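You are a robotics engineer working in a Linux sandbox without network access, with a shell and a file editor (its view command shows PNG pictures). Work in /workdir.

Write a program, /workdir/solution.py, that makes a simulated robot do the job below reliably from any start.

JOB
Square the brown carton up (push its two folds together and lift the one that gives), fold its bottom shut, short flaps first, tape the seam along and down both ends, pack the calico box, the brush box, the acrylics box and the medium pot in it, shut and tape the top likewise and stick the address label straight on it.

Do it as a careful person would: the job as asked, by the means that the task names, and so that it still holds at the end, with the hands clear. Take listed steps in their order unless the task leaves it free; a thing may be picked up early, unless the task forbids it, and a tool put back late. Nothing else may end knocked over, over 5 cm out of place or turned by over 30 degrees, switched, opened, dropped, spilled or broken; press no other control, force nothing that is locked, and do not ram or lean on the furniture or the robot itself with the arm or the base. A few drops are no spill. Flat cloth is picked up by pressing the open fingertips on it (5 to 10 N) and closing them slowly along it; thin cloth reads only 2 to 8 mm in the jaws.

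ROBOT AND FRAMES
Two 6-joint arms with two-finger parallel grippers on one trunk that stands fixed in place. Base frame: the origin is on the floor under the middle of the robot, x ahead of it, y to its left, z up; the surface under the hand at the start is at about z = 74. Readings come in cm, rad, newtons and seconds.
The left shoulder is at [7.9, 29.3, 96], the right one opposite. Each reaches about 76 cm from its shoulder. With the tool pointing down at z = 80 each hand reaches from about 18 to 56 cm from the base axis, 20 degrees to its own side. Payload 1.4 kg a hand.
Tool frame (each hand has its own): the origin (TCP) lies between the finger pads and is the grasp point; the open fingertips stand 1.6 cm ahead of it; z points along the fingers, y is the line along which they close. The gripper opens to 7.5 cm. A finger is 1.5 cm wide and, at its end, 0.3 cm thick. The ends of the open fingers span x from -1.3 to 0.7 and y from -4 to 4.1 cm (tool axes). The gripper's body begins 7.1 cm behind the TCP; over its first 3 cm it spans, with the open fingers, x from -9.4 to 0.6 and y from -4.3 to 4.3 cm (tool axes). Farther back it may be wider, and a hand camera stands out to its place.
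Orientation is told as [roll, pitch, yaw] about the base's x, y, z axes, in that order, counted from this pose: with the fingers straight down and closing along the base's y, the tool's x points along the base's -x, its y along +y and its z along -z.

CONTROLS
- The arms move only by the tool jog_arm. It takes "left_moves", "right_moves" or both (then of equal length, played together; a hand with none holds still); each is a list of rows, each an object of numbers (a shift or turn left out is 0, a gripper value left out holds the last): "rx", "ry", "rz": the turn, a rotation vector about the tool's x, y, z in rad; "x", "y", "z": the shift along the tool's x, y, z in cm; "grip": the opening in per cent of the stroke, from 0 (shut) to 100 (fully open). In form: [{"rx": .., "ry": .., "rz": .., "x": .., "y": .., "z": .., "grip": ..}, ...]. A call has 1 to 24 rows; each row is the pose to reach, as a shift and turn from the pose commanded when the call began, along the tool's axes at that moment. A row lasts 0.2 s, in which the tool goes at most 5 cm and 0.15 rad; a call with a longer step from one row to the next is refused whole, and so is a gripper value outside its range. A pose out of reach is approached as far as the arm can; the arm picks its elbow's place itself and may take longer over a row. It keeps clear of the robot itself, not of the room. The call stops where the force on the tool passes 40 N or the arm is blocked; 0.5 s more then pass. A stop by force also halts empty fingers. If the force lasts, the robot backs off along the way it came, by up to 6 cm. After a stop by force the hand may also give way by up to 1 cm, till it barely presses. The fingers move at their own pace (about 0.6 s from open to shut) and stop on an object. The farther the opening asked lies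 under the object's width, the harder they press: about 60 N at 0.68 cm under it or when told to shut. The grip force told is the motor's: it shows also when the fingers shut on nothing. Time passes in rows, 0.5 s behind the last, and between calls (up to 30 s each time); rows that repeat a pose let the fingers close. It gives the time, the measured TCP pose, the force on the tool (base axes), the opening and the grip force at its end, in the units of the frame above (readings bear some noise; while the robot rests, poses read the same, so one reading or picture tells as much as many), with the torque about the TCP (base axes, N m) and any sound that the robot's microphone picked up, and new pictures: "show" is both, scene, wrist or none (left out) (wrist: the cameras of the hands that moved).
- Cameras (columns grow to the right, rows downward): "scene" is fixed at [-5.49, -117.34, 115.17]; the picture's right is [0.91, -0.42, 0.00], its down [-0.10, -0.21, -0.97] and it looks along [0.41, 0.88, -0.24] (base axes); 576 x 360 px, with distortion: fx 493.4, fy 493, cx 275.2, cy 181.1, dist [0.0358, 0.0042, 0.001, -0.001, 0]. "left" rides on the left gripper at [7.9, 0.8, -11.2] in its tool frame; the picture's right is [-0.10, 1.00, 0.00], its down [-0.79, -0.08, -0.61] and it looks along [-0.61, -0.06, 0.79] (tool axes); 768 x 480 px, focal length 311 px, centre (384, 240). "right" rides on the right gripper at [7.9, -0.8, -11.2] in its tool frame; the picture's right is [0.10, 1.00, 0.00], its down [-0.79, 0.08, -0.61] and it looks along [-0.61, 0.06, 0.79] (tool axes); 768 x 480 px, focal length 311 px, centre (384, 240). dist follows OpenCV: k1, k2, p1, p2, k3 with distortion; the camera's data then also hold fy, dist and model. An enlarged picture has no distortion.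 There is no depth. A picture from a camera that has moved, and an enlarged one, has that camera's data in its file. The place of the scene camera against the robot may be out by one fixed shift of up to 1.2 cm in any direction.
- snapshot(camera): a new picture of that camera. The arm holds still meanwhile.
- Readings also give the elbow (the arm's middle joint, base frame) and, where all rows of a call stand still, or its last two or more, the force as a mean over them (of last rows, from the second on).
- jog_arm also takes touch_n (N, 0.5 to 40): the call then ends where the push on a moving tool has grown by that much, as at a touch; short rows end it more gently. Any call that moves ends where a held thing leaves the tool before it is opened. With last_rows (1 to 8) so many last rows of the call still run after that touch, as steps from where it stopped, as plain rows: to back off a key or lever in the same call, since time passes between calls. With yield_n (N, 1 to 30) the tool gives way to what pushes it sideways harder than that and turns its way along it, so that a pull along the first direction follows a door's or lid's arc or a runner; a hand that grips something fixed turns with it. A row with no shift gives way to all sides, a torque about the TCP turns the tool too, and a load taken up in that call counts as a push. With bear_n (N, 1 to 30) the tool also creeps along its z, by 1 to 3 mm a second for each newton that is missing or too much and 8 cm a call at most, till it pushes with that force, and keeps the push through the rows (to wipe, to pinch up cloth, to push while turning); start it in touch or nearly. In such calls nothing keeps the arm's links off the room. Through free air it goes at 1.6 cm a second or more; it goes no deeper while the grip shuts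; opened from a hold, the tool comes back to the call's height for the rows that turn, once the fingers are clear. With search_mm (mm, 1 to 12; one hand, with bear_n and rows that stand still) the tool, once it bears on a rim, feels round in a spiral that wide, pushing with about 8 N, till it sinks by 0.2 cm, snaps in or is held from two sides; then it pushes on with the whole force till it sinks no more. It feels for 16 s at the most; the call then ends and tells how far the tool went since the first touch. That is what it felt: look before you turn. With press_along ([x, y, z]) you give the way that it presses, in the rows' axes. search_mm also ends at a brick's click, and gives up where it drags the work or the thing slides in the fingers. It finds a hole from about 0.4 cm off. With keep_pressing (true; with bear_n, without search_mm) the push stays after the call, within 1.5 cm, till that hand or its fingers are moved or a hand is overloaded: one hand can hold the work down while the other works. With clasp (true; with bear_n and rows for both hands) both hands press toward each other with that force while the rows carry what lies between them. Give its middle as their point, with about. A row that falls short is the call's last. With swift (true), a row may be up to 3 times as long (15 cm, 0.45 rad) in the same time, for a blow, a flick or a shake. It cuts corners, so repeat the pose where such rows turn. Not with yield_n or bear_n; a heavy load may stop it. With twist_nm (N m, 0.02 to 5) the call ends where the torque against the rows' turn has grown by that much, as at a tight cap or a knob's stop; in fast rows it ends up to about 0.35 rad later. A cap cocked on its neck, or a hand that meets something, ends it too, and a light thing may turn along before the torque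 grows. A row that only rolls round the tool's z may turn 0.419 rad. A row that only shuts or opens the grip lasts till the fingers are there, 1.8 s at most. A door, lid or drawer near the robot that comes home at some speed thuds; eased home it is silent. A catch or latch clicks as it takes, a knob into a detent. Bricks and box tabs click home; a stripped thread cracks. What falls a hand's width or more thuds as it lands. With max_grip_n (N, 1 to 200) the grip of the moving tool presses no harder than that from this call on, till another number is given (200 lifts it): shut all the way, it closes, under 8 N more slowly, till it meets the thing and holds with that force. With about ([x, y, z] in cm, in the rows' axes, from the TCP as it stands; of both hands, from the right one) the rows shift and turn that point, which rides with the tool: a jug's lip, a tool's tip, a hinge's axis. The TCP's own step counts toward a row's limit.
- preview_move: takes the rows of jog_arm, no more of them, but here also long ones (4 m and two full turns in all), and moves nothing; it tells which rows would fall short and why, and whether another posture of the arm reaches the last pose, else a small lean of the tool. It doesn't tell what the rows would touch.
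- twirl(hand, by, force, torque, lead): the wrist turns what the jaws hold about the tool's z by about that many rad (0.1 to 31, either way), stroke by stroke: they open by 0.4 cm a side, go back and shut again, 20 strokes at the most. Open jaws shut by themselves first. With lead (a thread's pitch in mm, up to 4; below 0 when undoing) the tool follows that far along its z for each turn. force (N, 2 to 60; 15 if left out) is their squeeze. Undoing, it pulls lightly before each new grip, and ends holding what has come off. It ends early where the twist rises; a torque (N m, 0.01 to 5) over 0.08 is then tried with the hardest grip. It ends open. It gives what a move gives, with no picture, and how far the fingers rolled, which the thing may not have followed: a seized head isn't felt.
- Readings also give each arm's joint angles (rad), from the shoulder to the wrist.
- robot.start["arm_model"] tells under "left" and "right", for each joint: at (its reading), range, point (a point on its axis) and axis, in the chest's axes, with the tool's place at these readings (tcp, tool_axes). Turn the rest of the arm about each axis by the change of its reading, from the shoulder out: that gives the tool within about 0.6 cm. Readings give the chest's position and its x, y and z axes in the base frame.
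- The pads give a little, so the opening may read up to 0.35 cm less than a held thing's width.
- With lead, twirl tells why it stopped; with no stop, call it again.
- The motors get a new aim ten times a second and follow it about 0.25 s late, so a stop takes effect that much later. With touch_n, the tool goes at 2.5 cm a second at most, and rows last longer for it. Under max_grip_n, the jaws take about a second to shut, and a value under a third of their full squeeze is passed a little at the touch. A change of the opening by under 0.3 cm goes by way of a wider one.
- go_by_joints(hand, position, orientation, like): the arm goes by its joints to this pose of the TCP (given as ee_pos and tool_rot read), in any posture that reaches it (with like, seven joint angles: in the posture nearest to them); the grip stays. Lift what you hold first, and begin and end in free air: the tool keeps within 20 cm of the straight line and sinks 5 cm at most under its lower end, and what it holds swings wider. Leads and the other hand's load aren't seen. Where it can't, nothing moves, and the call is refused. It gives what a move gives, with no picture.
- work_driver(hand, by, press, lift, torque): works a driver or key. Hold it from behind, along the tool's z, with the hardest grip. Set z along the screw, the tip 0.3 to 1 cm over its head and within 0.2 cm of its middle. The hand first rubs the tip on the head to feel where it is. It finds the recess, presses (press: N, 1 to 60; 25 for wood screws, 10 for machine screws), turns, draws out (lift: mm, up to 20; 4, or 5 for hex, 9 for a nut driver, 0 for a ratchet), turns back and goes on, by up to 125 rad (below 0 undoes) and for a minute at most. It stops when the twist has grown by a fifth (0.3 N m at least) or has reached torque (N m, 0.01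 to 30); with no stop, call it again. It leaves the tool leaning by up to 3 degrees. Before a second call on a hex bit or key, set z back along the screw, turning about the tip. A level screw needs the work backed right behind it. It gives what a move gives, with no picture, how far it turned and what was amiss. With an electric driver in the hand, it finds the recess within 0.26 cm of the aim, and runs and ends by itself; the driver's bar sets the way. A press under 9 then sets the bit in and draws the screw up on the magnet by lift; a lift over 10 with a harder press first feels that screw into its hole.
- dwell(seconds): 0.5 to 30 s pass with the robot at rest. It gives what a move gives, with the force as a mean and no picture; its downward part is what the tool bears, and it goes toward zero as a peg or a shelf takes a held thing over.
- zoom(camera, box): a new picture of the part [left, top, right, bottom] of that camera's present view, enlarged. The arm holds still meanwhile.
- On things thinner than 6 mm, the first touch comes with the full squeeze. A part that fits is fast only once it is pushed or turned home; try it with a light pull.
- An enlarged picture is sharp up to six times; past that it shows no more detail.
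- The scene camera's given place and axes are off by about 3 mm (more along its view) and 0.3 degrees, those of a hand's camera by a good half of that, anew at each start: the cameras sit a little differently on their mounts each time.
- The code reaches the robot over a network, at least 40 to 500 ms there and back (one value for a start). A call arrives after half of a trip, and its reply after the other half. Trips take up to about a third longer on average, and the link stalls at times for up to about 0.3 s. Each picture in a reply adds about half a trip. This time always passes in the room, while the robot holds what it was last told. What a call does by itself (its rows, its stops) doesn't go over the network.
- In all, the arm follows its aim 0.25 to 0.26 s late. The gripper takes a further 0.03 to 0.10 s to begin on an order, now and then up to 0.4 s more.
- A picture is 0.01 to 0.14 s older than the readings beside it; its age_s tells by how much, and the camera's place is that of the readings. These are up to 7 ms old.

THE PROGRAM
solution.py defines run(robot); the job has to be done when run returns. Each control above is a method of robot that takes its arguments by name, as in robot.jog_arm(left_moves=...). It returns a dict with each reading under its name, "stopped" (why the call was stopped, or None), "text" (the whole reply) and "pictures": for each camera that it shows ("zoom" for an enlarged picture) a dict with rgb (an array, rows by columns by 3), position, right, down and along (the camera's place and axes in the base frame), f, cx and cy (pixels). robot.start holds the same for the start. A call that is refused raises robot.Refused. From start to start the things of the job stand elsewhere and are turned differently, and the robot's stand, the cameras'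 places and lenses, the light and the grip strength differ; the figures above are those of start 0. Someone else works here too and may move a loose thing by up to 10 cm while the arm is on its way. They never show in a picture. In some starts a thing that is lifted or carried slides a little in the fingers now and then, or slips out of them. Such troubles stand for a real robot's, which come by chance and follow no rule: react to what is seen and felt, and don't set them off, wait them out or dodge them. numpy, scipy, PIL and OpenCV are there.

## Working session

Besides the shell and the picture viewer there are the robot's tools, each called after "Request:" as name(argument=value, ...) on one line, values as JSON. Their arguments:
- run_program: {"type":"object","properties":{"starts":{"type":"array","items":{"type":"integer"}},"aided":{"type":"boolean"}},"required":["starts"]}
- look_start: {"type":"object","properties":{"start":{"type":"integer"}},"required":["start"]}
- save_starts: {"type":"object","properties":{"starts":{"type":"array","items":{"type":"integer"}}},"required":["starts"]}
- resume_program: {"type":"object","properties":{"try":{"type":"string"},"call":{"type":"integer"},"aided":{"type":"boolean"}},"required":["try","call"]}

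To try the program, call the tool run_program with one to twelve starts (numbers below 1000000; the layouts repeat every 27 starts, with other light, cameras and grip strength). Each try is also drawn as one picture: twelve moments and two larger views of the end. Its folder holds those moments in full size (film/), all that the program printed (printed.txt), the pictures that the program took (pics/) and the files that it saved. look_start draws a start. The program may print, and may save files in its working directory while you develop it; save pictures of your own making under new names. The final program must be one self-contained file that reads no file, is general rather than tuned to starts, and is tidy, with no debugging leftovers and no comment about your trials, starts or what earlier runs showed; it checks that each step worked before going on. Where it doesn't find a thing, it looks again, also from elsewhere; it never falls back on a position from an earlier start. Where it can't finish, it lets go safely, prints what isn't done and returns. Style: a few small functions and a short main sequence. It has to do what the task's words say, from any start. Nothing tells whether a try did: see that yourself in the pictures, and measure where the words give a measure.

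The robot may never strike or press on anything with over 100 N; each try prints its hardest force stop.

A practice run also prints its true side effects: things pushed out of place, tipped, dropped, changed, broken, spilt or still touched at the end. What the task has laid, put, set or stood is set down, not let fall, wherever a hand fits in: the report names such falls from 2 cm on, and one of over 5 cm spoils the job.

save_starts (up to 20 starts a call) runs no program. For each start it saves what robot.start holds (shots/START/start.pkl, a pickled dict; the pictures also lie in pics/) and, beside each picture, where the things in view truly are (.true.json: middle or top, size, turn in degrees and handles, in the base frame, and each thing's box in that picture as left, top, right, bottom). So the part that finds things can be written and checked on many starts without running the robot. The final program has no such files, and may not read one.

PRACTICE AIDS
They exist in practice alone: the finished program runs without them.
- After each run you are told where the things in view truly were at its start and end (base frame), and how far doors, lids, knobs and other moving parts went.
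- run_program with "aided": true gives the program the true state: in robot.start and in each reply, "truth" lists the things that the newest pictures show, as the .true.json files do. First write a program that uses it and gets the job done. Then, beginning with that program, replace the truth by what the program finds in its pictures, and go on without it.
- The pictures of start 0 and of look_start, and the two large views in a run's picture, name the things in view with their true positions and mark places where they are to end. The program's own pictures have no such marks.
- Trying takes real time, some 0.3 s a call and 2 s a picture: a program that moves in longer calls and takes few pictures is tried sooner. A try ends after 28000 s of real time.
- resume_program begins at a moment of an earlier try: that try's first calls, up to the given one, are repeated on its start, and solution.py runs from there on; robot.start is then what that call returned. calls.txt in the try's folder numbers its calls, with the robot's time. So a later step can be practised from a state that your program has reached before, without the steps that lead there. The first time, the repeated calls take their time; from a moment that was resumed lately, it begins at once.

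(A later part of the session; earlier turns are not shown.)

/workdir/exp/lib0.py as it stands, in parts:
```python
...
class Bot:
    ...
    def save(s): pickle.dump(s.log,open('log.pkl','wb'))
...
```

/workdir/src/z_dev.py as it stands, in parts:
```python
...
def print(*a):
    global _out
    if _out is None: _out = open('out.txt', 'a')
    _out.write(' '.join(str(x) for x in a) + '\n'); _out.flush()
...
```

```bash
cd /workdir && sed -n '1,213p' src/h_close.py; ./pm 123:187 606 617 2 700
```

```text
# ---------------------------------------------------------------- folding and taping

def on_flap(side, angle, up, along=0.0, out=0.35):
    """A point by a flap, from the middle of the carton's mouth."""
    hinge = shift(7.5) if side % 2 else shift(11, 0, -0.4)
    return apply(turn('z', 90 * side) @ hinge @ turn('y', -angle), [out, along, up])


def edge_at(point, bearing, dip, back=0.0):
    """The fingers' straight edge on a point, so far back from their tips."""
    return hand_at(point, toward(bearing, dip), -UP, EDGE - back * UP)


def astride(carton, side, angle, x=-7.7, up=4.8, dip=18):
    """The jaws on both faces of a long flap."""
    sign = 2 - side
    return carton.mouth @ shift(y=7.5 * sign) @ turn('x', sign * angle) @ edge_at([x, sign * 0.17, up], 0, dip)


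def against(carton, side, angle):
    """The push that folds a flap to an angle; on a long flap it also pins the carton down in the end."""
    force = np.clip((angle - min(carton.flaps[side], 60)) / 5, 0, 4.3) + side % 2 * np.interp(angle, [60, 90], [0, 4.5])
    return force * toward(carton.values[2] + 90 * side + 180, min(angle, 90))


def right_tips(carton, point, dip=63, camera_side=175):
    """The right fingertips at a point by the carton's mouth, the hand leaning across it."""
    return carton.mouth @ hand_at(point, toward(153 - dip, dip), toward(camera_side, 0), EDGE)


def on_far_flap(carton, angle, dip=63):
    lever = np.interp(angle, [0, 30, 60, 90], [5.8, 6.4, 6.3, 5.3])   # a short one lets the soft wrist slide off
    return right_tips(carton, on_flap(FAR, angle, lever, dip / 17.5, 0.5), dip), against(carton, FAR, angle)


def on_right_flap(carton, angle, out=0.5):
    lever = np.interp(angle, [60, 90], [6.2, 4.9])
    return right_tips(carton, on_flap(RIGHT, angle, lever, 5.5, out), 82, 207), against(carton, RIGHT, angle)


def splay_long_flaps(bench):
    """Bend both long flaps a little outward, so that the short ones pass between them."""
    rig, carton, outward = bench.rig, bench.carton, 2.5 * bench.carton.pose[:3, 1]
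    left = [astride(carton, LEFT, angle, *HIGH_UP) for angle in (carton.flaps[LEFT], -10, -3)]
    inside, outside = (on_right_flap(carton, angle, -0.3)[0] for angle in (carton.flaps[RIGHT] + 22, -13))
    pinch_flap(bench, left[0])
    rig.move((left[0], -4 * UP), hold=0)
    bench.visit(rig.right, inside, 0); say('inside','l','r')
    rig.move((left[1], outward - 4 * UP), (outside, -outward), speed=4, hold=3); say('splay','l','r')
    rig.move((left[2], FREE), (inside, FREE), speed=5); say('back','l','r')
    carton.jammed = False
    release_flap(bench)


def check_folded(bench, arm):
    bench.carton.jammed = arm.lag > 2.5
    require(not bench.carton.jammed, 'a short flap does not fold')


def crease_far_flap(bench):
    """Bend the far short flap in with the right hand, while two left fingers back the carton and keep it square."""
    rig, carton, rest = bench.rig, bench.carton, bench.carton.flaps[FAR]
    back = carton.mouth @ hand_at([-11.35, 2.5, -1], toward(0, 30), -UP)
    bench.travel(back @ shift(z=-3), on_far_flap(carton, rest - 22)[0], jaws=(7.5, 0))
    rig.settle(*HANDS, tries=1)
    rig.move(back, on_far_flap(carton, rest)[0], speed=6, hold=0)
    way = [on_far_flap(carton, angle) for angle in np.linspace(rest, 112, 12)[1:]]
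    rig.move(rig.left.bracing(way, 0.9), way, speed=5, hold=3); say('far','l','r')
    check_folded(bench, rig.right)
    rig.move([(back @ shift(z=-3), FREE)] * 2, lift_off(rig.right, 6), hold=0)
    carton.flaps[FAR] = 60


def fold_short_flaps(bench):
    """Fold the near flap with the left jaws astride the right long one, the right hand backing; then the far flap."""
    rig, carton = bench.rig, bench.carton
    way = [(carton.mouth @ shift(*on_flap(NEAR, angle, 4.8, 4, 0.6)) @ turn('x', -carton.flaps[RIGHT] / 2)
            @ edge_at([0, -3.25, 0], angle / 10 - 4, 30), against(carton, NEAR, angle))
           for angle in (-25, *range(-5, 96, 10))]
    bench.travel(way[0][0], right_tips(carton, [13.3, -3, -1.5], 75, 190), jaws=(6.5, 0))
    rig.move(way[1], right_tips(carton, [11.5, -3, -1.5], 75, 190), speed=6); say('back','l','r')
    rig.move(way[2:], rig.right.bracing(way[2:], 0.9), speed=6); say('near','l','r')
    check_folded(bench, rig.left)
    bench.visit(rig.right, on_far_flap(carton, 45, 82)[0], 0)
    rig.move(right=[on_far_flap(carton, angle, 82) for angle in (60, 75, 95)], speed=8); say('both','l','r')


def roll_right_flap(bench):
    """Roll the left hand over the finger that holds the near flap, so that the other one bends the right flap in."""
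    rig, carton = bench.rig, bench.carton

    def fork(roll, width, tip=(-6.8, -5.7, 0.2), dip=24, press=4.5):
        """Upright, the inner fingertip has to keep out of the gap beside the near flap."""
        return carton.mouth @ shift(*tip) @ turn('x', -roll) @ edge_at([0, -width / 2, 0], 0, dip), -press * UP
    rig.move(fork(12, 5.7), speed=7, grips=dict(left=5.7), hold=0); say('fork','l')
    rig.move([fork(*step) for step in np.linspace((16, 5.3), (64, 0.2), 10)], speed=7, grips=dict(left=[5.3, 0.2])); say(f'roll {rig.left.width}','l','r')
    rig.move([fork(64, 2.5, press=1), fork(57, 5, (-6.6, -2.7, 2), 0, 0)], speed=7, grips=dict(left=[1.5, 5]), hold=0); say('tip','l')
    rig.move([fork(30, 5, tip, 14, 0) for tip in ((-7.7, -1.4, 2.7), (-14, -1.4, 2.7), (-14, -1.4, 9))], speed=9, hold=0); say('off','l')
    rig.move(right=lift_off(rig.right, 7), speed=10); say('free')
    carton.flaps[[FAR, NEAR, RIGHT]] = 82, 82, 24


def crease_long_flap(bench, side, press):
    """Bend the long flap in the left jaws so far that it stays half shut, and let go of it."""
    rig, carton = bench.rig, bench.carton
    rig.move([(astride(carton, side, angle), -press * UP) for angle in np.linspace(carton.flaps[side], 78, 14)], speed=8); say('77','l','r')
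    rig.move([(astride(carton, side, angle), FREE) for angle in range(70, 39, -5)], speed=8)
    rig.grip(left=4.5); say('open','l')
    rig.move([astride(carton, side, 40, -14), shift(z=6) @ astride(carton, side, 10, -14)], hold=0); say('off','l')
    carton.flaps[side] = 40


def crease_right_flap(bench):
    """Take the right long flap high up, draw the carton back to its stand by it, and crease it."""
    carton = bench.carton
    require(short_flaps_in(carton), 'the right flap does not stay over the short ones')
    pinch_flap(bench, astride(carton, RIGHT, carton.flaps[RIGHT]))
    carton.values[:3] = bench.stand
    crease_long_flap(bench, RIGHT, 4.5)


def short_flaps_in(carton):
    return np.all(carton.flaps[[FAR, NEAR, RIGHT]] > [65, 65, 17])


def held_shut(bench, arm, flaps):
    """Check that a hand's fingertips rest on the right long flap, and that this lies level."""
    carton = bench.carton
    carton.flaps[:] = flaps
    bench.locate(carton, looks=2)
    tip = apply(inv(carton.mouth) @ arm.pose, EDGE); print('   tip',_v(tip))
    require(np.all(np.abs(tip - [0, -3.2, 0.35]) < [10, 3.7, 1]) and carton.flaps[RIGHT] > 75, 'the flaps are not held shut')


def press_right_flap(bench, rest):
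    """Press the right long flap shut against the left hand's hold on the carton."""
    rig, carton = bench.rig, bench.carton
    bench.visit(rig.right, on_right_flap(carton, rest, 2.2)[0], 0)
    way = [on_right_flap(carton, angle) for angle in np.linspace(rest, 92, 6)[1:]]
    rig.move(rig.left.bracing(way), way, speed=6); say('first','l','r')


def fold_long_flaps(bench):
    """Hold the carton by its left long flap and press the right one shut; then crease the left one."""
    rig, carton, flaps = bench.rig, bench.carton, bench.carton.flaps
    require(flaps[RIGHT] > 27, 'the right flap springs open again')
    pinch_flap(bench, astride(carton, LEFT, flaps[LEFT]))
    rig.move((astride(carton, LEFT, flaps[LEFT]), -5 * UP), hold=0)
    press_right_flap(bench, flaps[RIGHT])
    crease_long_flap(bench, LEFT, 2.5)
    carton.creased = carton.stance
    held_shut(bench, rig.right, (90, 40, 90, 90))


def fold_flaps(bench):
    """Bend in those of the four flaps that are not bent in yet."""
    carton = bench.carton
    if carton.jammed:
        splay_long_flaps(bench)
    if carton.flaps[FAR] < 50:
        crease_far_flap(bench)
    if not short_flaps_in(carton):
        fold_short_flaps(bench)
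        roll_right_flap(bench)
        bench.locate(carton, carton.forms()[2:3])
    if carton.flaps[RIGHT] < 34:
        crease_right_flap(bench)
        bench.locate(carton)
    fold_long_flaps(bench)


def bar_long_flaps(bench):
    """Press the left long flap shut with the left fingers laid across both, and take the right hand off."""
    rig, K = bench.rig, bench.carton.mouth

    def bar(angle, press=0, above=0):
        bearing = np.interp(angle, [35, 80], [-50, -72])
        return K @ edge_at(on_flap(LEFT, angle, 7.5) + above * UP, bearing, 8, 2.4), -press * UP
    bench.visit(rig.left, bar(33, 0, 3)[0], 1)
    rig.move([bar(33, 0, 1), bar(45), bar(52, 4)], speed=6, hold=0); say('52','l')
    if rig.right in rig.free_arms():
        press_right_flap(bench, 50)
    rig.move([bar(60, 5), bar(70, 5), bar(80, 8), bar(90, 8)], speed=6); say('90','l','r')
    rig.move(right=lift_off(rig.right, 4))
    held_shut(bench, rig.left, 90)


def swivel_needed(bench, place):
    """By how much the tape gun has to be turned at a place for the right hand to reach its handle."""
    gun = bench.gun
    for by in sorted(range(-160, 161, 8), key=abs):
        if bench.holds(gun, on_table(*gun.swivelled(place, by)), [bench.rig.right], gun.styles()):
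            return by + 15 * np.sign(by)
    raise Unfinished('the tape gun is out of reach')


def swivel_gun(bench, by):
    """Turn the tape gun where it lies, with the fingertips at the end of its handle."""
    rig, gun, side = bench.rig, bench.gun, np.sign(by)

    def peg(share, off, z):
        end, middle = apply(on_table(*gun.swivelled(gun.values, share * by)), [[x, side * off - 1.7, z] for x in (-13, -9)])
        point = end if np.hypot(*(end - rig.right.base)[:2]) < 68 else middle
        outward = heading(point - rig.right.base)
        return hand_at(point, toward(outward, 48), toward(outward - 90 * side, 0))
    bench.visit(rig.right, peg(0, 4.8, 7), 0)
    rig.move(right=[peg(0, 4.8, 2), *(peg(s, 2, 2) for s in np.linspace(0, 1, 9)), peg(1, 4.8, 2), peg(1, 4.8, 7)], speed=7)
    gun.values = gun.swivelled(gun.values, by)
    bench.locate(gun)
```

View /workdir/tmp/m.png

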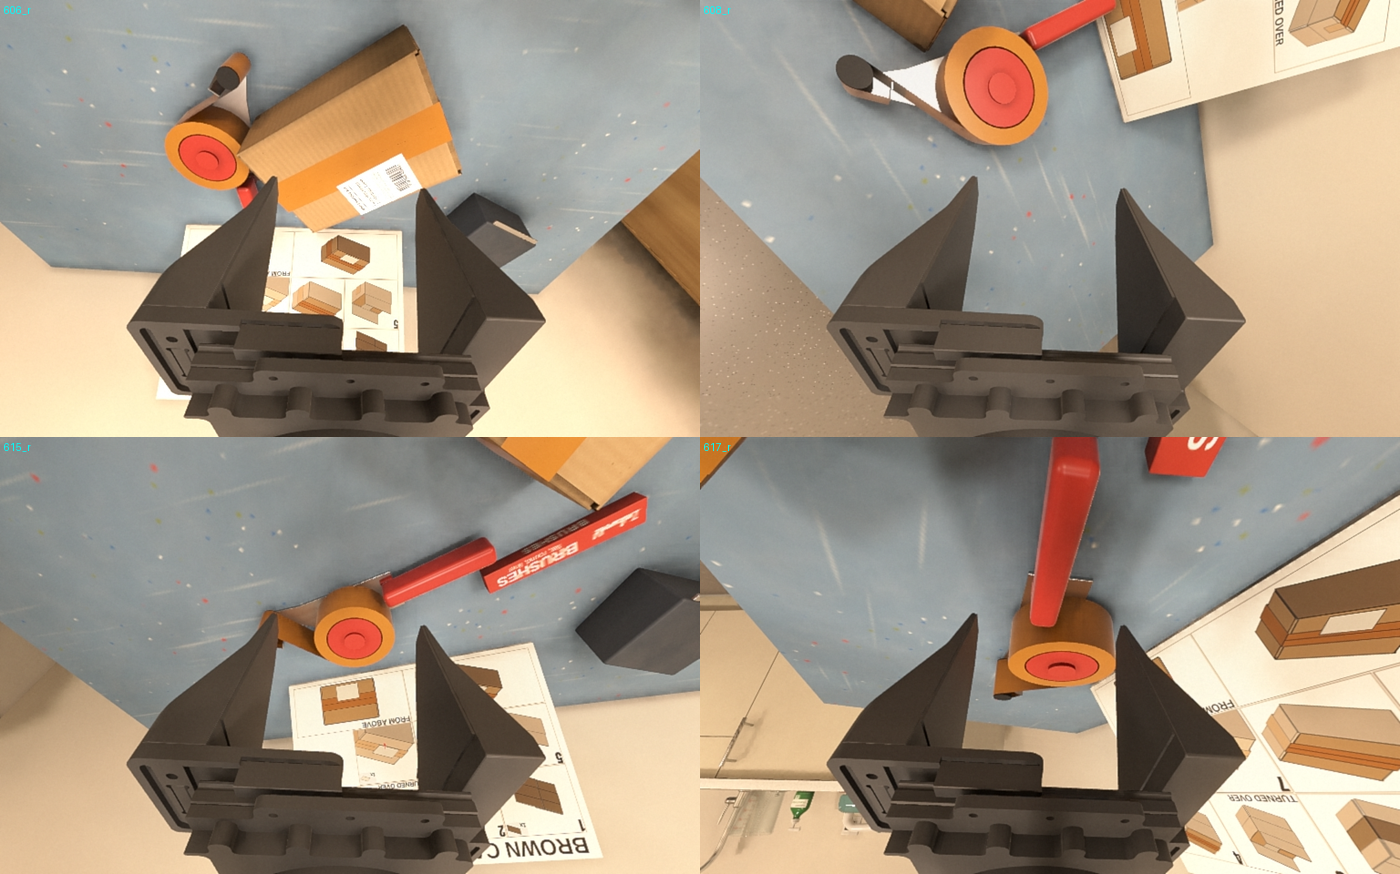

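```bash
cd /workdir && python3 - <<'E'
from PIL import Image,ImageDraw
fs=[(195,'413_left'),(195,'446_left'),(195,'478_left'),(195,'493_right'),(195,'508_left'),(182,'313_left'),(182,'348_left'),(182,'361_right'),(182,'384_left'),(182,'398_right'),(182,'422_left'),(182,'430_right'),(182,'442_left'),(182,'529_left'),(182,'537_right')]
out=Image.new('RGB',(1600,3*300))
for k,(s,f) in enumerate(fs):
    im=Image.open(f'runs/123_start{s}/pics/{f}.png').crop((210,20,530,320)); ImageDraw.Draw(im).text((4,4),f'{s} {f}',fill='cyan'); out.paste(im,(k%5*320,k//5*300))
out.save('tmp/m.png')
E
```

```text
Traceback (most recent call last):
  File "<stdin>", line 5, in <module>
    fp = builtins.open(filename, "rb")
FileNotFoundError: [Errno 2] No such file or directory: 'runs/123_start182/pics/430_right.png'
```

View /workdir/tmp/m.png

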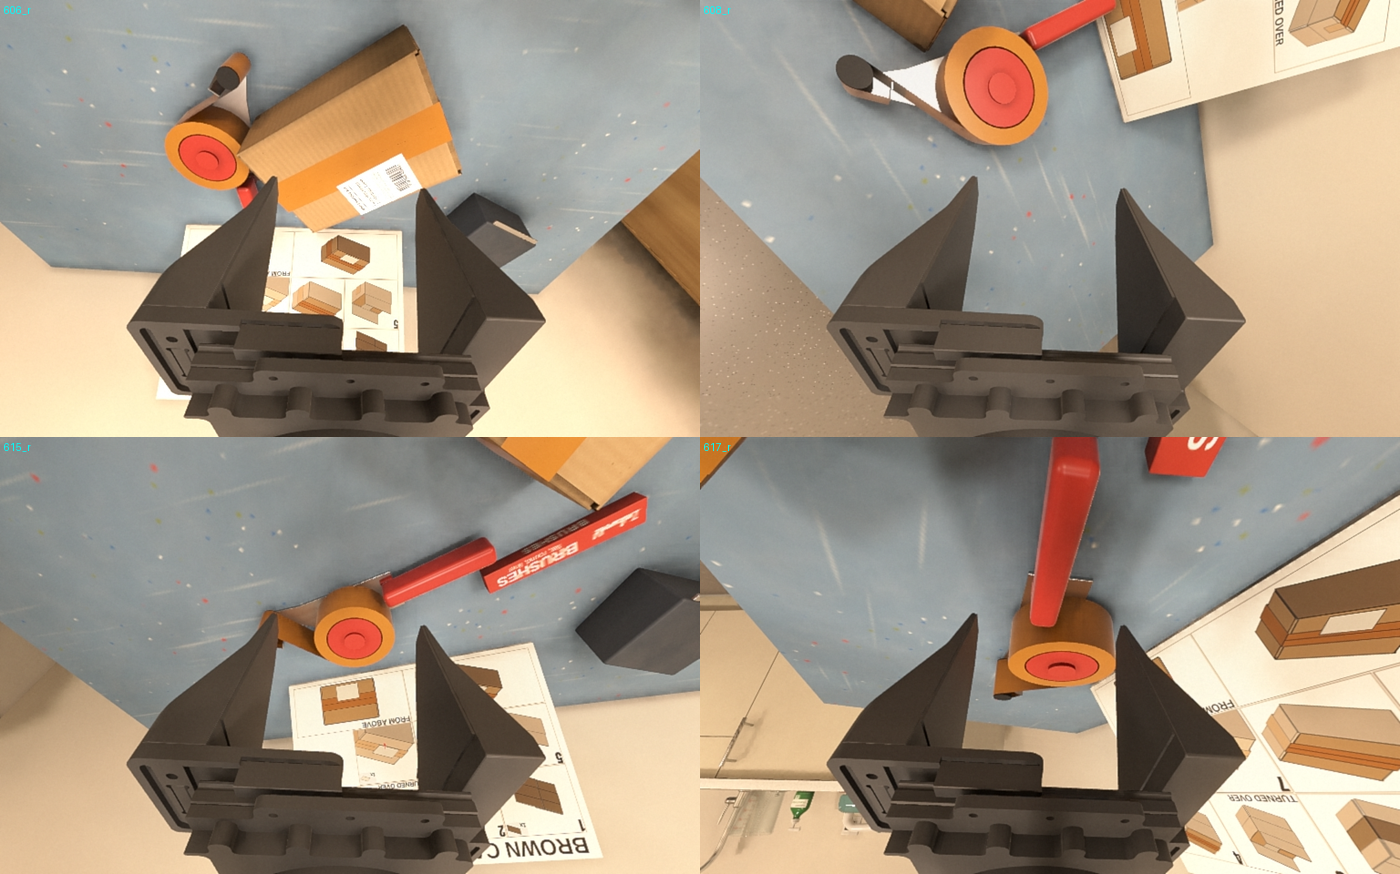

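```bash
cd /workdir && python3 - <<'E'
from PIL import Image,ImageDraw
import glob
fs=[(195,413),(195,446),(195,478),(195,493),(195,508),(182,313),(182,348),(182,361),(182,384),(182,398),(182,422),(182,430),(182,442),(182,529),(182,537)]
out=Image.new('RGB',(1600,3*300))
for k,(s,f) in enumerate(fs):
    im=Image.open(glob.glob(f'runs/123_start{s}/pics/{f}_*.png')[0]).crop((210,20,530,320)); ImageDraw.Draw(im).text((4,4),f'{s} {f}',fill='cyan'); out.paste(im,(k%5*320,k//5*300))
out.save('tmp/m2.png')
E
```

```text
(no output)
```

View /workdir/tmp/m2.png

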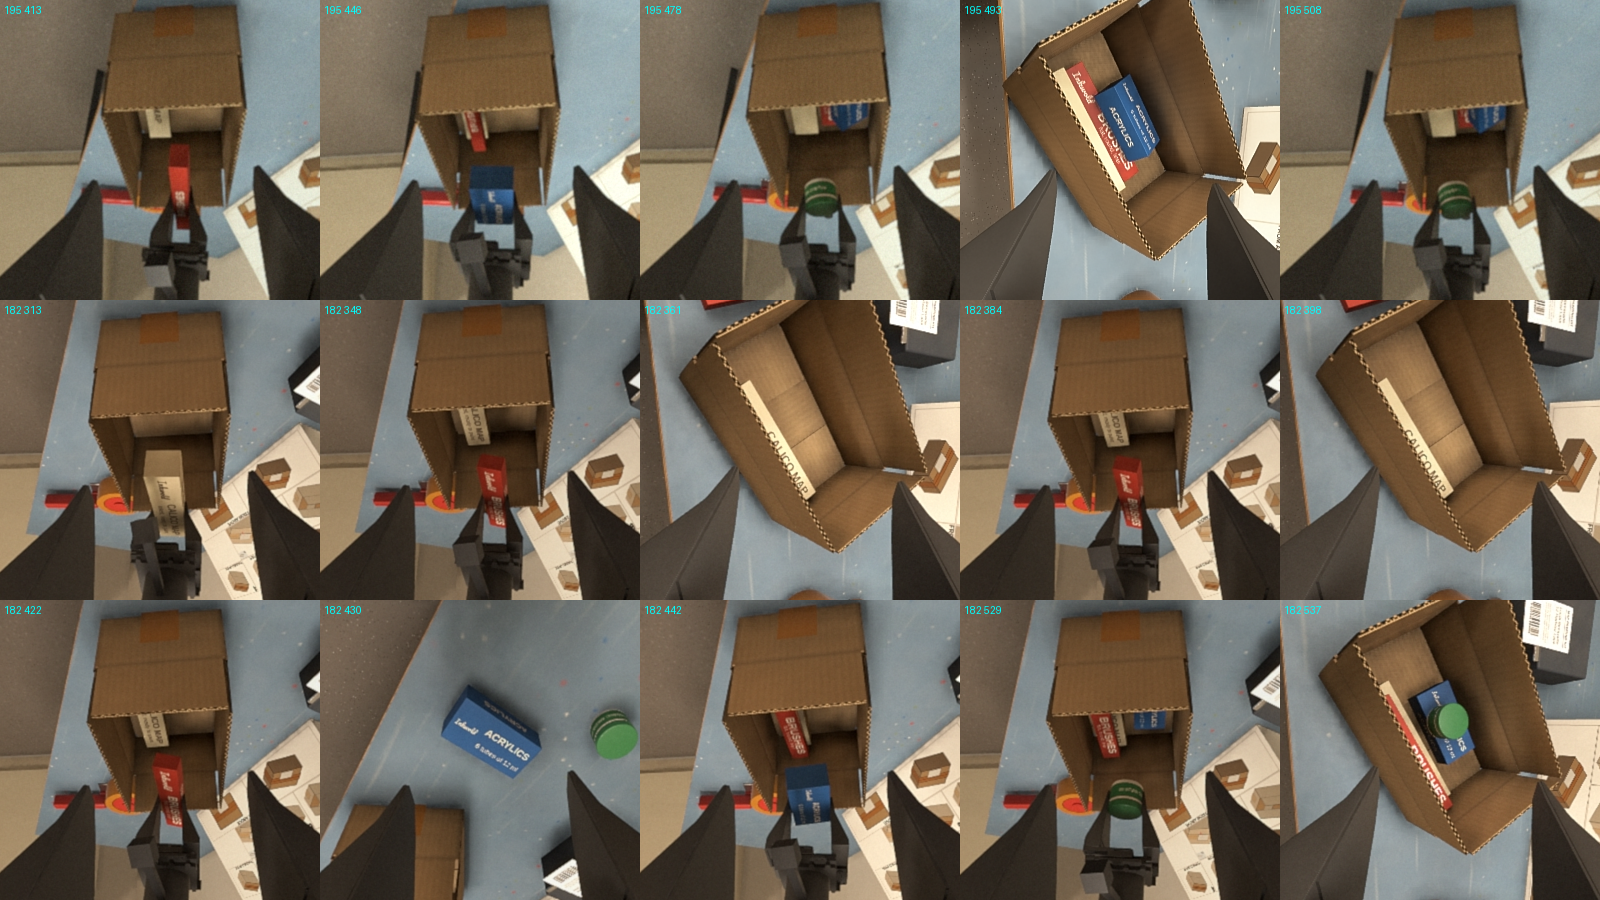

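```bash
cd /workdir && ./pm 123:183 95 300 6 266; python3 -c "
from PIL import Image; print(Image.open('tmp/m.png').size)"; sed -n '/^def make_room/,$p' src/g_square.py | sed 's/; \(say\|shot\|print\)(.*//'
```

```text
(1596, 830)
def make_room(bench):
    """Choose where the carton is to be squared and where it is to stand, and move the goods out of the way."""
    def room_from_body(place):
        return min(place[0], 47) + min(bench.rig.left.body_room(on_table(*place) @ shift(-7.5) @ pinning(-14, 2)), 3)
    fixtures = [bench.label, bench.gun]
    mats = bench.places(space((-27, 19), (-7, 13)), (47.5, -22.5, -78), range(-48, 7, 6), fixtures)
    bench.mat = max(itertools.islice(mats, 200), key=room_from_body, default=None)
    require(bench.mat is not None, 'there is no room to square the carton up')
    bench.stands = choose_stands(bench)
    kept = [space((-22.5, 19), (-12.3, 12.3), values) for values in (bench.mat, bench.carton.values[:3])]
    kept.append(space((-13, 17), (-12.3, 12.3), bench.stand))
    for thing in bench.goods:
        if min(room.distance(apply(thing.pose, thing.foot())) for room in kept) < 0.3:
            set_aside(bench, thing, kept + [relay(bench)])


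def at_fold(arm, C, point, squeeze=0.0, lift=0.0, tilt=0.0):
    """Shut fingertips beside a point of the lying carton, and their push."""
    along = [tilt + 0.18 - 0.1 * arm.side, 0.25, -1]
    T = C @ shift(0.3 * arm.side) @ hand_at(point, along, [0, -1, 0])
    return arm.within_reach(T, 0.5), C[:3, :3] @ [-arm.side * squeeze, 0, lift]


def at_folds(rig, *stages):
    """Both hands' ways through stages of (carton's pose, distance from its fold, height, squeeze, lift)."""
    return [[at_fold(arm, C, [arm.side * (18.5 + off), -1, z], *push) for C, off, z, *push in stages]
            for arm in rig.arms.values()]


def span(rig):
    return np.linalg.norm(apply(rig.left.pose, TIP) - apply(rig.right.pose, TIP))


def touch_folds(bench):
    """Take the flat carton between the fingertips; tells whether it is between them."""
    rig, C = bench.rig, bench.carton.pose
    bench.travel(*(way[0][0] for way in at_folds(rig, (C, 1.8, 2.5))), jaws=(0, 0))
    rig.move(*at_folds(rig, (C, 1.8, 0.3), (C, 1.7, 0.3, 0, -2), (C, 1.6, 0.3, 0, -4), (C, 0, 0.3, 3, -4),
                       (C, 0, 0.3, 7, -5)), speed=3.5)
    return span(rig) > 36.3


def slide_flat(bench, place):
    """Slide the flat carton between the fingertips to a place."""
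    rig, C, goal = bench.rig, bench.carton.pose, on_table(*place)
    if touch_folds(bench):
        beyond = 1.6 / np.dot(gap(C, goal), [1, 0.2])   # the soft arms trail
        rig.move(*at_folds(rig, *((blend(C, goal, s), 0, 0.3, 6, -2) for s in np.linspace(0, 1 + beyond, 5))), speed=8)
        bench.carton.values[:3], C = place, goal
    rig.move(*at_folds(rig, (C, 0, 0.5), (C, 1, 1), (C, 1.5, 3)))


def right_fold(angle, y):
    """Where the right fold is, from the middle of the lower wall, when the walls stand at an angle."""
    return np.array([11, y, 0.3]) + 15 * toward(0, -angle)


def push_folds(bench, peak):
    """Push the two folds together, and lift the right one as it gives."""
    rig, B = bench.rig, bench.carton.pose @ shift(-7.5)

    def follow(*steps):
        stop, push = [], []
        for angle, force in steps:
            fold = right_fold(angle, -1)
            stop.append(at_fold(rig.left, B, [-11, -1, 0.3], 0.6 * force, -12, max(angle - 45, 0) / 120))
            squeeze, _, down = force * unit(fold - [-11, -1, 0.3])
            push.append(at_fold(rig.right, B, fold - 0.55 * UP, squeeze, -down))
        return rig.move(stop, push, speed=8)
    if touch_folds(bench):
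        follow((2, 9), (2, 18))
        follow((6, peak), (20, peak - 5), (30, 16), (45, 11))
        if span(rig) < 36.3:
            follow((60, 8), (75, 6), (90, 5), (75, 4), (60, 3), (40, 0))
        else:
            follow((20, 8), (2, 6), (2, 0))
    rig.move([at_fold(rig.left, B, [-11 - z / 2, -1, 0.3 + z]) for z in (0, 4)],
             [at_fold(rig.right, B, [x, -1, 9]) for x in (25, 27)])
    bench.carton.values[:4] = *apply(B, [5.8, 0, 0])[:2], heading(B[:3, 0]), 40


def set_walls(bench, seconds):
    """Pin the carton down by a flap and hold its walls far past square, so that they spring back to square."""
    rig, carton = bench.rig, bench.carton
    angle = carton.values[3]
    B = carton.pose @ shift(-7.5 * np.cos(np.radians(angle)))

    def pin(y, z, press=0):
        return B @ pinning(y, z), -press * UP

    def wall(a, off=0.5):
        return at_fold(rig.right, B, right_fold(a, -3) - 2.5 * toward(0, -max(a, 90)) + [off, 0, 0], tilt=-a / 300)
    bench.visit(rig.left, pin(-14, 2)[0], 0)
    rig.move([pin(-10, 1.8), pin(-10, 0.8), pin(-10, 0.9, 9)], speed=8)
    bench.visit(rig.right, wall(angle, 2.5)[0], 0)
    rig.move(right=[wall(a) for a in np.linspace(angle, 139, 11)], speed=10)
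    rig.robot.dwell(seconds=seconds)
    rig.move(right=[wall(a) for a in np.linspace(130, 80, 5)] + [wall(80, 2)], speed=12)
    rig.move([pin(-10, 0.8), pin(-10.5, 2.5), pin(-14, 3)], speed=8)
    carton.values[:4] = *B[:2, 3], carton.values[2], 90
    bench.travel(right=PARK['right'])


def square_up(bench):
    carton = bench.carton
    for attempt in range(7):
        C = bench.locate(carton, carton.forms() if attempt else [])
        angle = carton.values[3]
        if angle > 86:
            return
        if angle > 20:
            set_walls(bench, 6)
        elif not close(C, on_table(*bench.mat), 3, 8):
            slide_flat(bench, bench.mat)
        else:
            push_folds(bench, 26 + attempt)
    raise Unfinished('the carton does not come square')


PIVOTS = {BOTTOM_UP: (0, -3.6, 1.2), ON_ITS_SIDE: (0, -1.3, 1.7)}   # its weight does not swing it past the turn


def clasp(axis, roll, off=0.0, aside=0.0, force=0.0):
    """Both hands' stages for holding the carton by its ends: two left fingers can roll it on one right finger."""
    left = shift(-11.35 - off) @ turn('x', roll) @ hand_at(FREE, toward(0, 37), -UP, [-1, 0, 1.6])
    right = hand_at([11.35, -aside, 0], [-0.42, 0.75, -0.5], [-0.2, -0.5, -0.75], EDGE + [0, 4.05, 0])
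    return (axis @ left, force * axis[:3, 0]), (axis @ right, -force * axis[:3, 0])


def in_step(*pairs):
    return map(list, zip(*pairs))


def lift_carton(bench, pivot, roll, by=0):
    """Clasp the carton at a pivot, roll its upper side away from the robot just over the table, and set it down."""
    rig, carton, form = bench.rig, bench.carton, bench.carton.values[3:].copy()
    start = carton.axle(pivot)
    corners = apply(inv(start) @ carton.pose, carton.bulk()[0])
    bench.travel(*(T for T, _ in clasp(start, roll, 2.2, 6)), jaws=(6.5, 1))
    rig.move(*clasp(start, roll, 2))
    rig.settle(*HANDS, tries=1)
    rig.move(*in_step(clasp(start, roll), clasp(start, roll, force=8)), speed=4, grips=dict(right=[1, 7.5, 7.5]))
    require(max(rig.left.lag, rig.right.lag) < 2.2, 'the carton is not clasped')
    carton.values[3:] = carton.form_in(carton.stance % 4 + 1) if by else form
    carton.values[:3] = bench.stand
    end, last = carton.axle(apply(turn('x', -by), pivot)), roll - by

    def under_way(share):
        axis = blend(start, end, share)
        axis[2, 3] = TABLE + 0.5 + by / 90 - apply(turn('x', -by * share), corners)[:, 2].min()
        return clasp(axis, roll - by * share, force=8)
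    rig.move(*in_step(*map(under_way, np.linspace(0, 1, 10)), clasp(end, last, force=8)), speed=8)
    rig.move(*in_step(clasp(end, last), clasp(end, last, 2), clasp(end, last, 2.2, 9)), speed=6,
             grips=dict(right=[7.5, 7.5, 1, 1, 1]))
    bench.locate(carton, [form])


HIGH_UP = -4, 5.3, 35     # a hold on a long flap that passes over the upright near flap
END_ON = -8.3, 4.8, 10    # one that keeps clear of the other long flap when both are half shut


def pinch_flap(bench, T):
    rig = bench.rig
    bench.visit(rig.left, T @ shift(z=-7), 4.5)
    rig.move(T, speed=10)
    rig.grip(25, left=0)
    require(rig.left.width > 0.1, 'the long flap is not between the fingers')


def release_flap(bench):
    rig = bench.rig
    rig.grip(left=4.5)
    rig.move(rig.left.fk(rig.left.goal) @ shift(z=-7))
    bench.locate(bench.carton)


def drag_carton(bench):
    """Draw the carton by a long flap to where it is to stand."""
    rig, carton = bench.rig, bench.carton
    hold = END_ON if carton.creased == carton.stance else HIGH_UP
    grasp = inv(carton.pose) @ astride(carton, LEFT, carton.flaps[LEFT], *hold)
    pinch_flap(bench, carton.pose @ grasp)
    carton.values[:3] = bench.stand
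    rig.move(carton.pose @ grasp, speed=7)
    rig.settle('left')
    release_flap(bench)


def next_lift(bench, turning):
    """Give the carton a quarter turn; or set it on its stand, also where the left hand lacks the room for a turn."""
    carton = bench.carton
    pivot = PIVOTS.get(carton.stance, (0, -1.3, 0))
    hand = clasp(carton.axle(pivot), 35, 3)[0][0]
    if carton.stance == FLAT and bench.label.distance(apply(hand, hull(6.5))) < 2:
        lift_carton(bench, (0, 0, 3.5), 35)
    elif turning and (on_stand(bench) or bench.rig.left.body_room(hand) > 5.5):
        lift_carton(bench, pivot, 35, 90)
    else:
        lift_carton(bench, (0, 2, 1), 0)


def on_stand(bench):
    return close(bench.carton.pose, on_table(*bench.stand), 2.5, 7)


def stand_carton(bench, stance):
    """Bring the carton into a stance on the place where it is to stand."""
    carton = bench.carton
    for _ in range(8):
        if carton.stance == stance and on_stand(bench):
            return
        if carton.stance == stance and carton.flaps[LEFT] < 70:
            drag_carton(bench)
        else:
            next_lift(bench, carton.stance != stance)
    raise Unfinished('the carton does not stand as it should')


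def find_bottom(bench):
    """The half-shut carton has much the same outline in all stances: see from which edge the tape runs down its end."""
    carton, above = bench.carton, bench.view
    near = bench.look_at(bench.rig.left, apply(carton.pose, [-11, 0, 8]), 38, 40, carton.values[2] - 8)
    for turns in (0, 3, 1, 2):
        twin, stance = copy.copy(carton), (carton.stance - 1 + turns) % 4 + 1
        twin.values = np.r_[carton.values[:3], carton.form_in(stance)]
        if not turns or twin.find([near, above], 8):
            bottom = twin.body(twin.values) @ turn('x', 0 if stance == BOTTOM_UP else 180) @ shift(z=4.8)
            near.info = 'carton', twin.values.copy(), stance, True; keep('bottom',near)
            if min(tape_contrast(near, bottom, -11.35, z) for z in (-2.7, -3.7, -4.7)) > 0.15 or G.get('dry'):
                carton.values = twin.values
                return
    raise Unfinished('the taped bottom is not to be seen')


def turn_over(bench):
    for _ in range(8):
        if bench.carton.stance != BOTTOM_UP:
            find_bottom(bench)
        if bench.carton.stance == UPRIGHT:
            return
        next_lift(bench, True)
    raise Unfinished('the carton does not turn over')
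```

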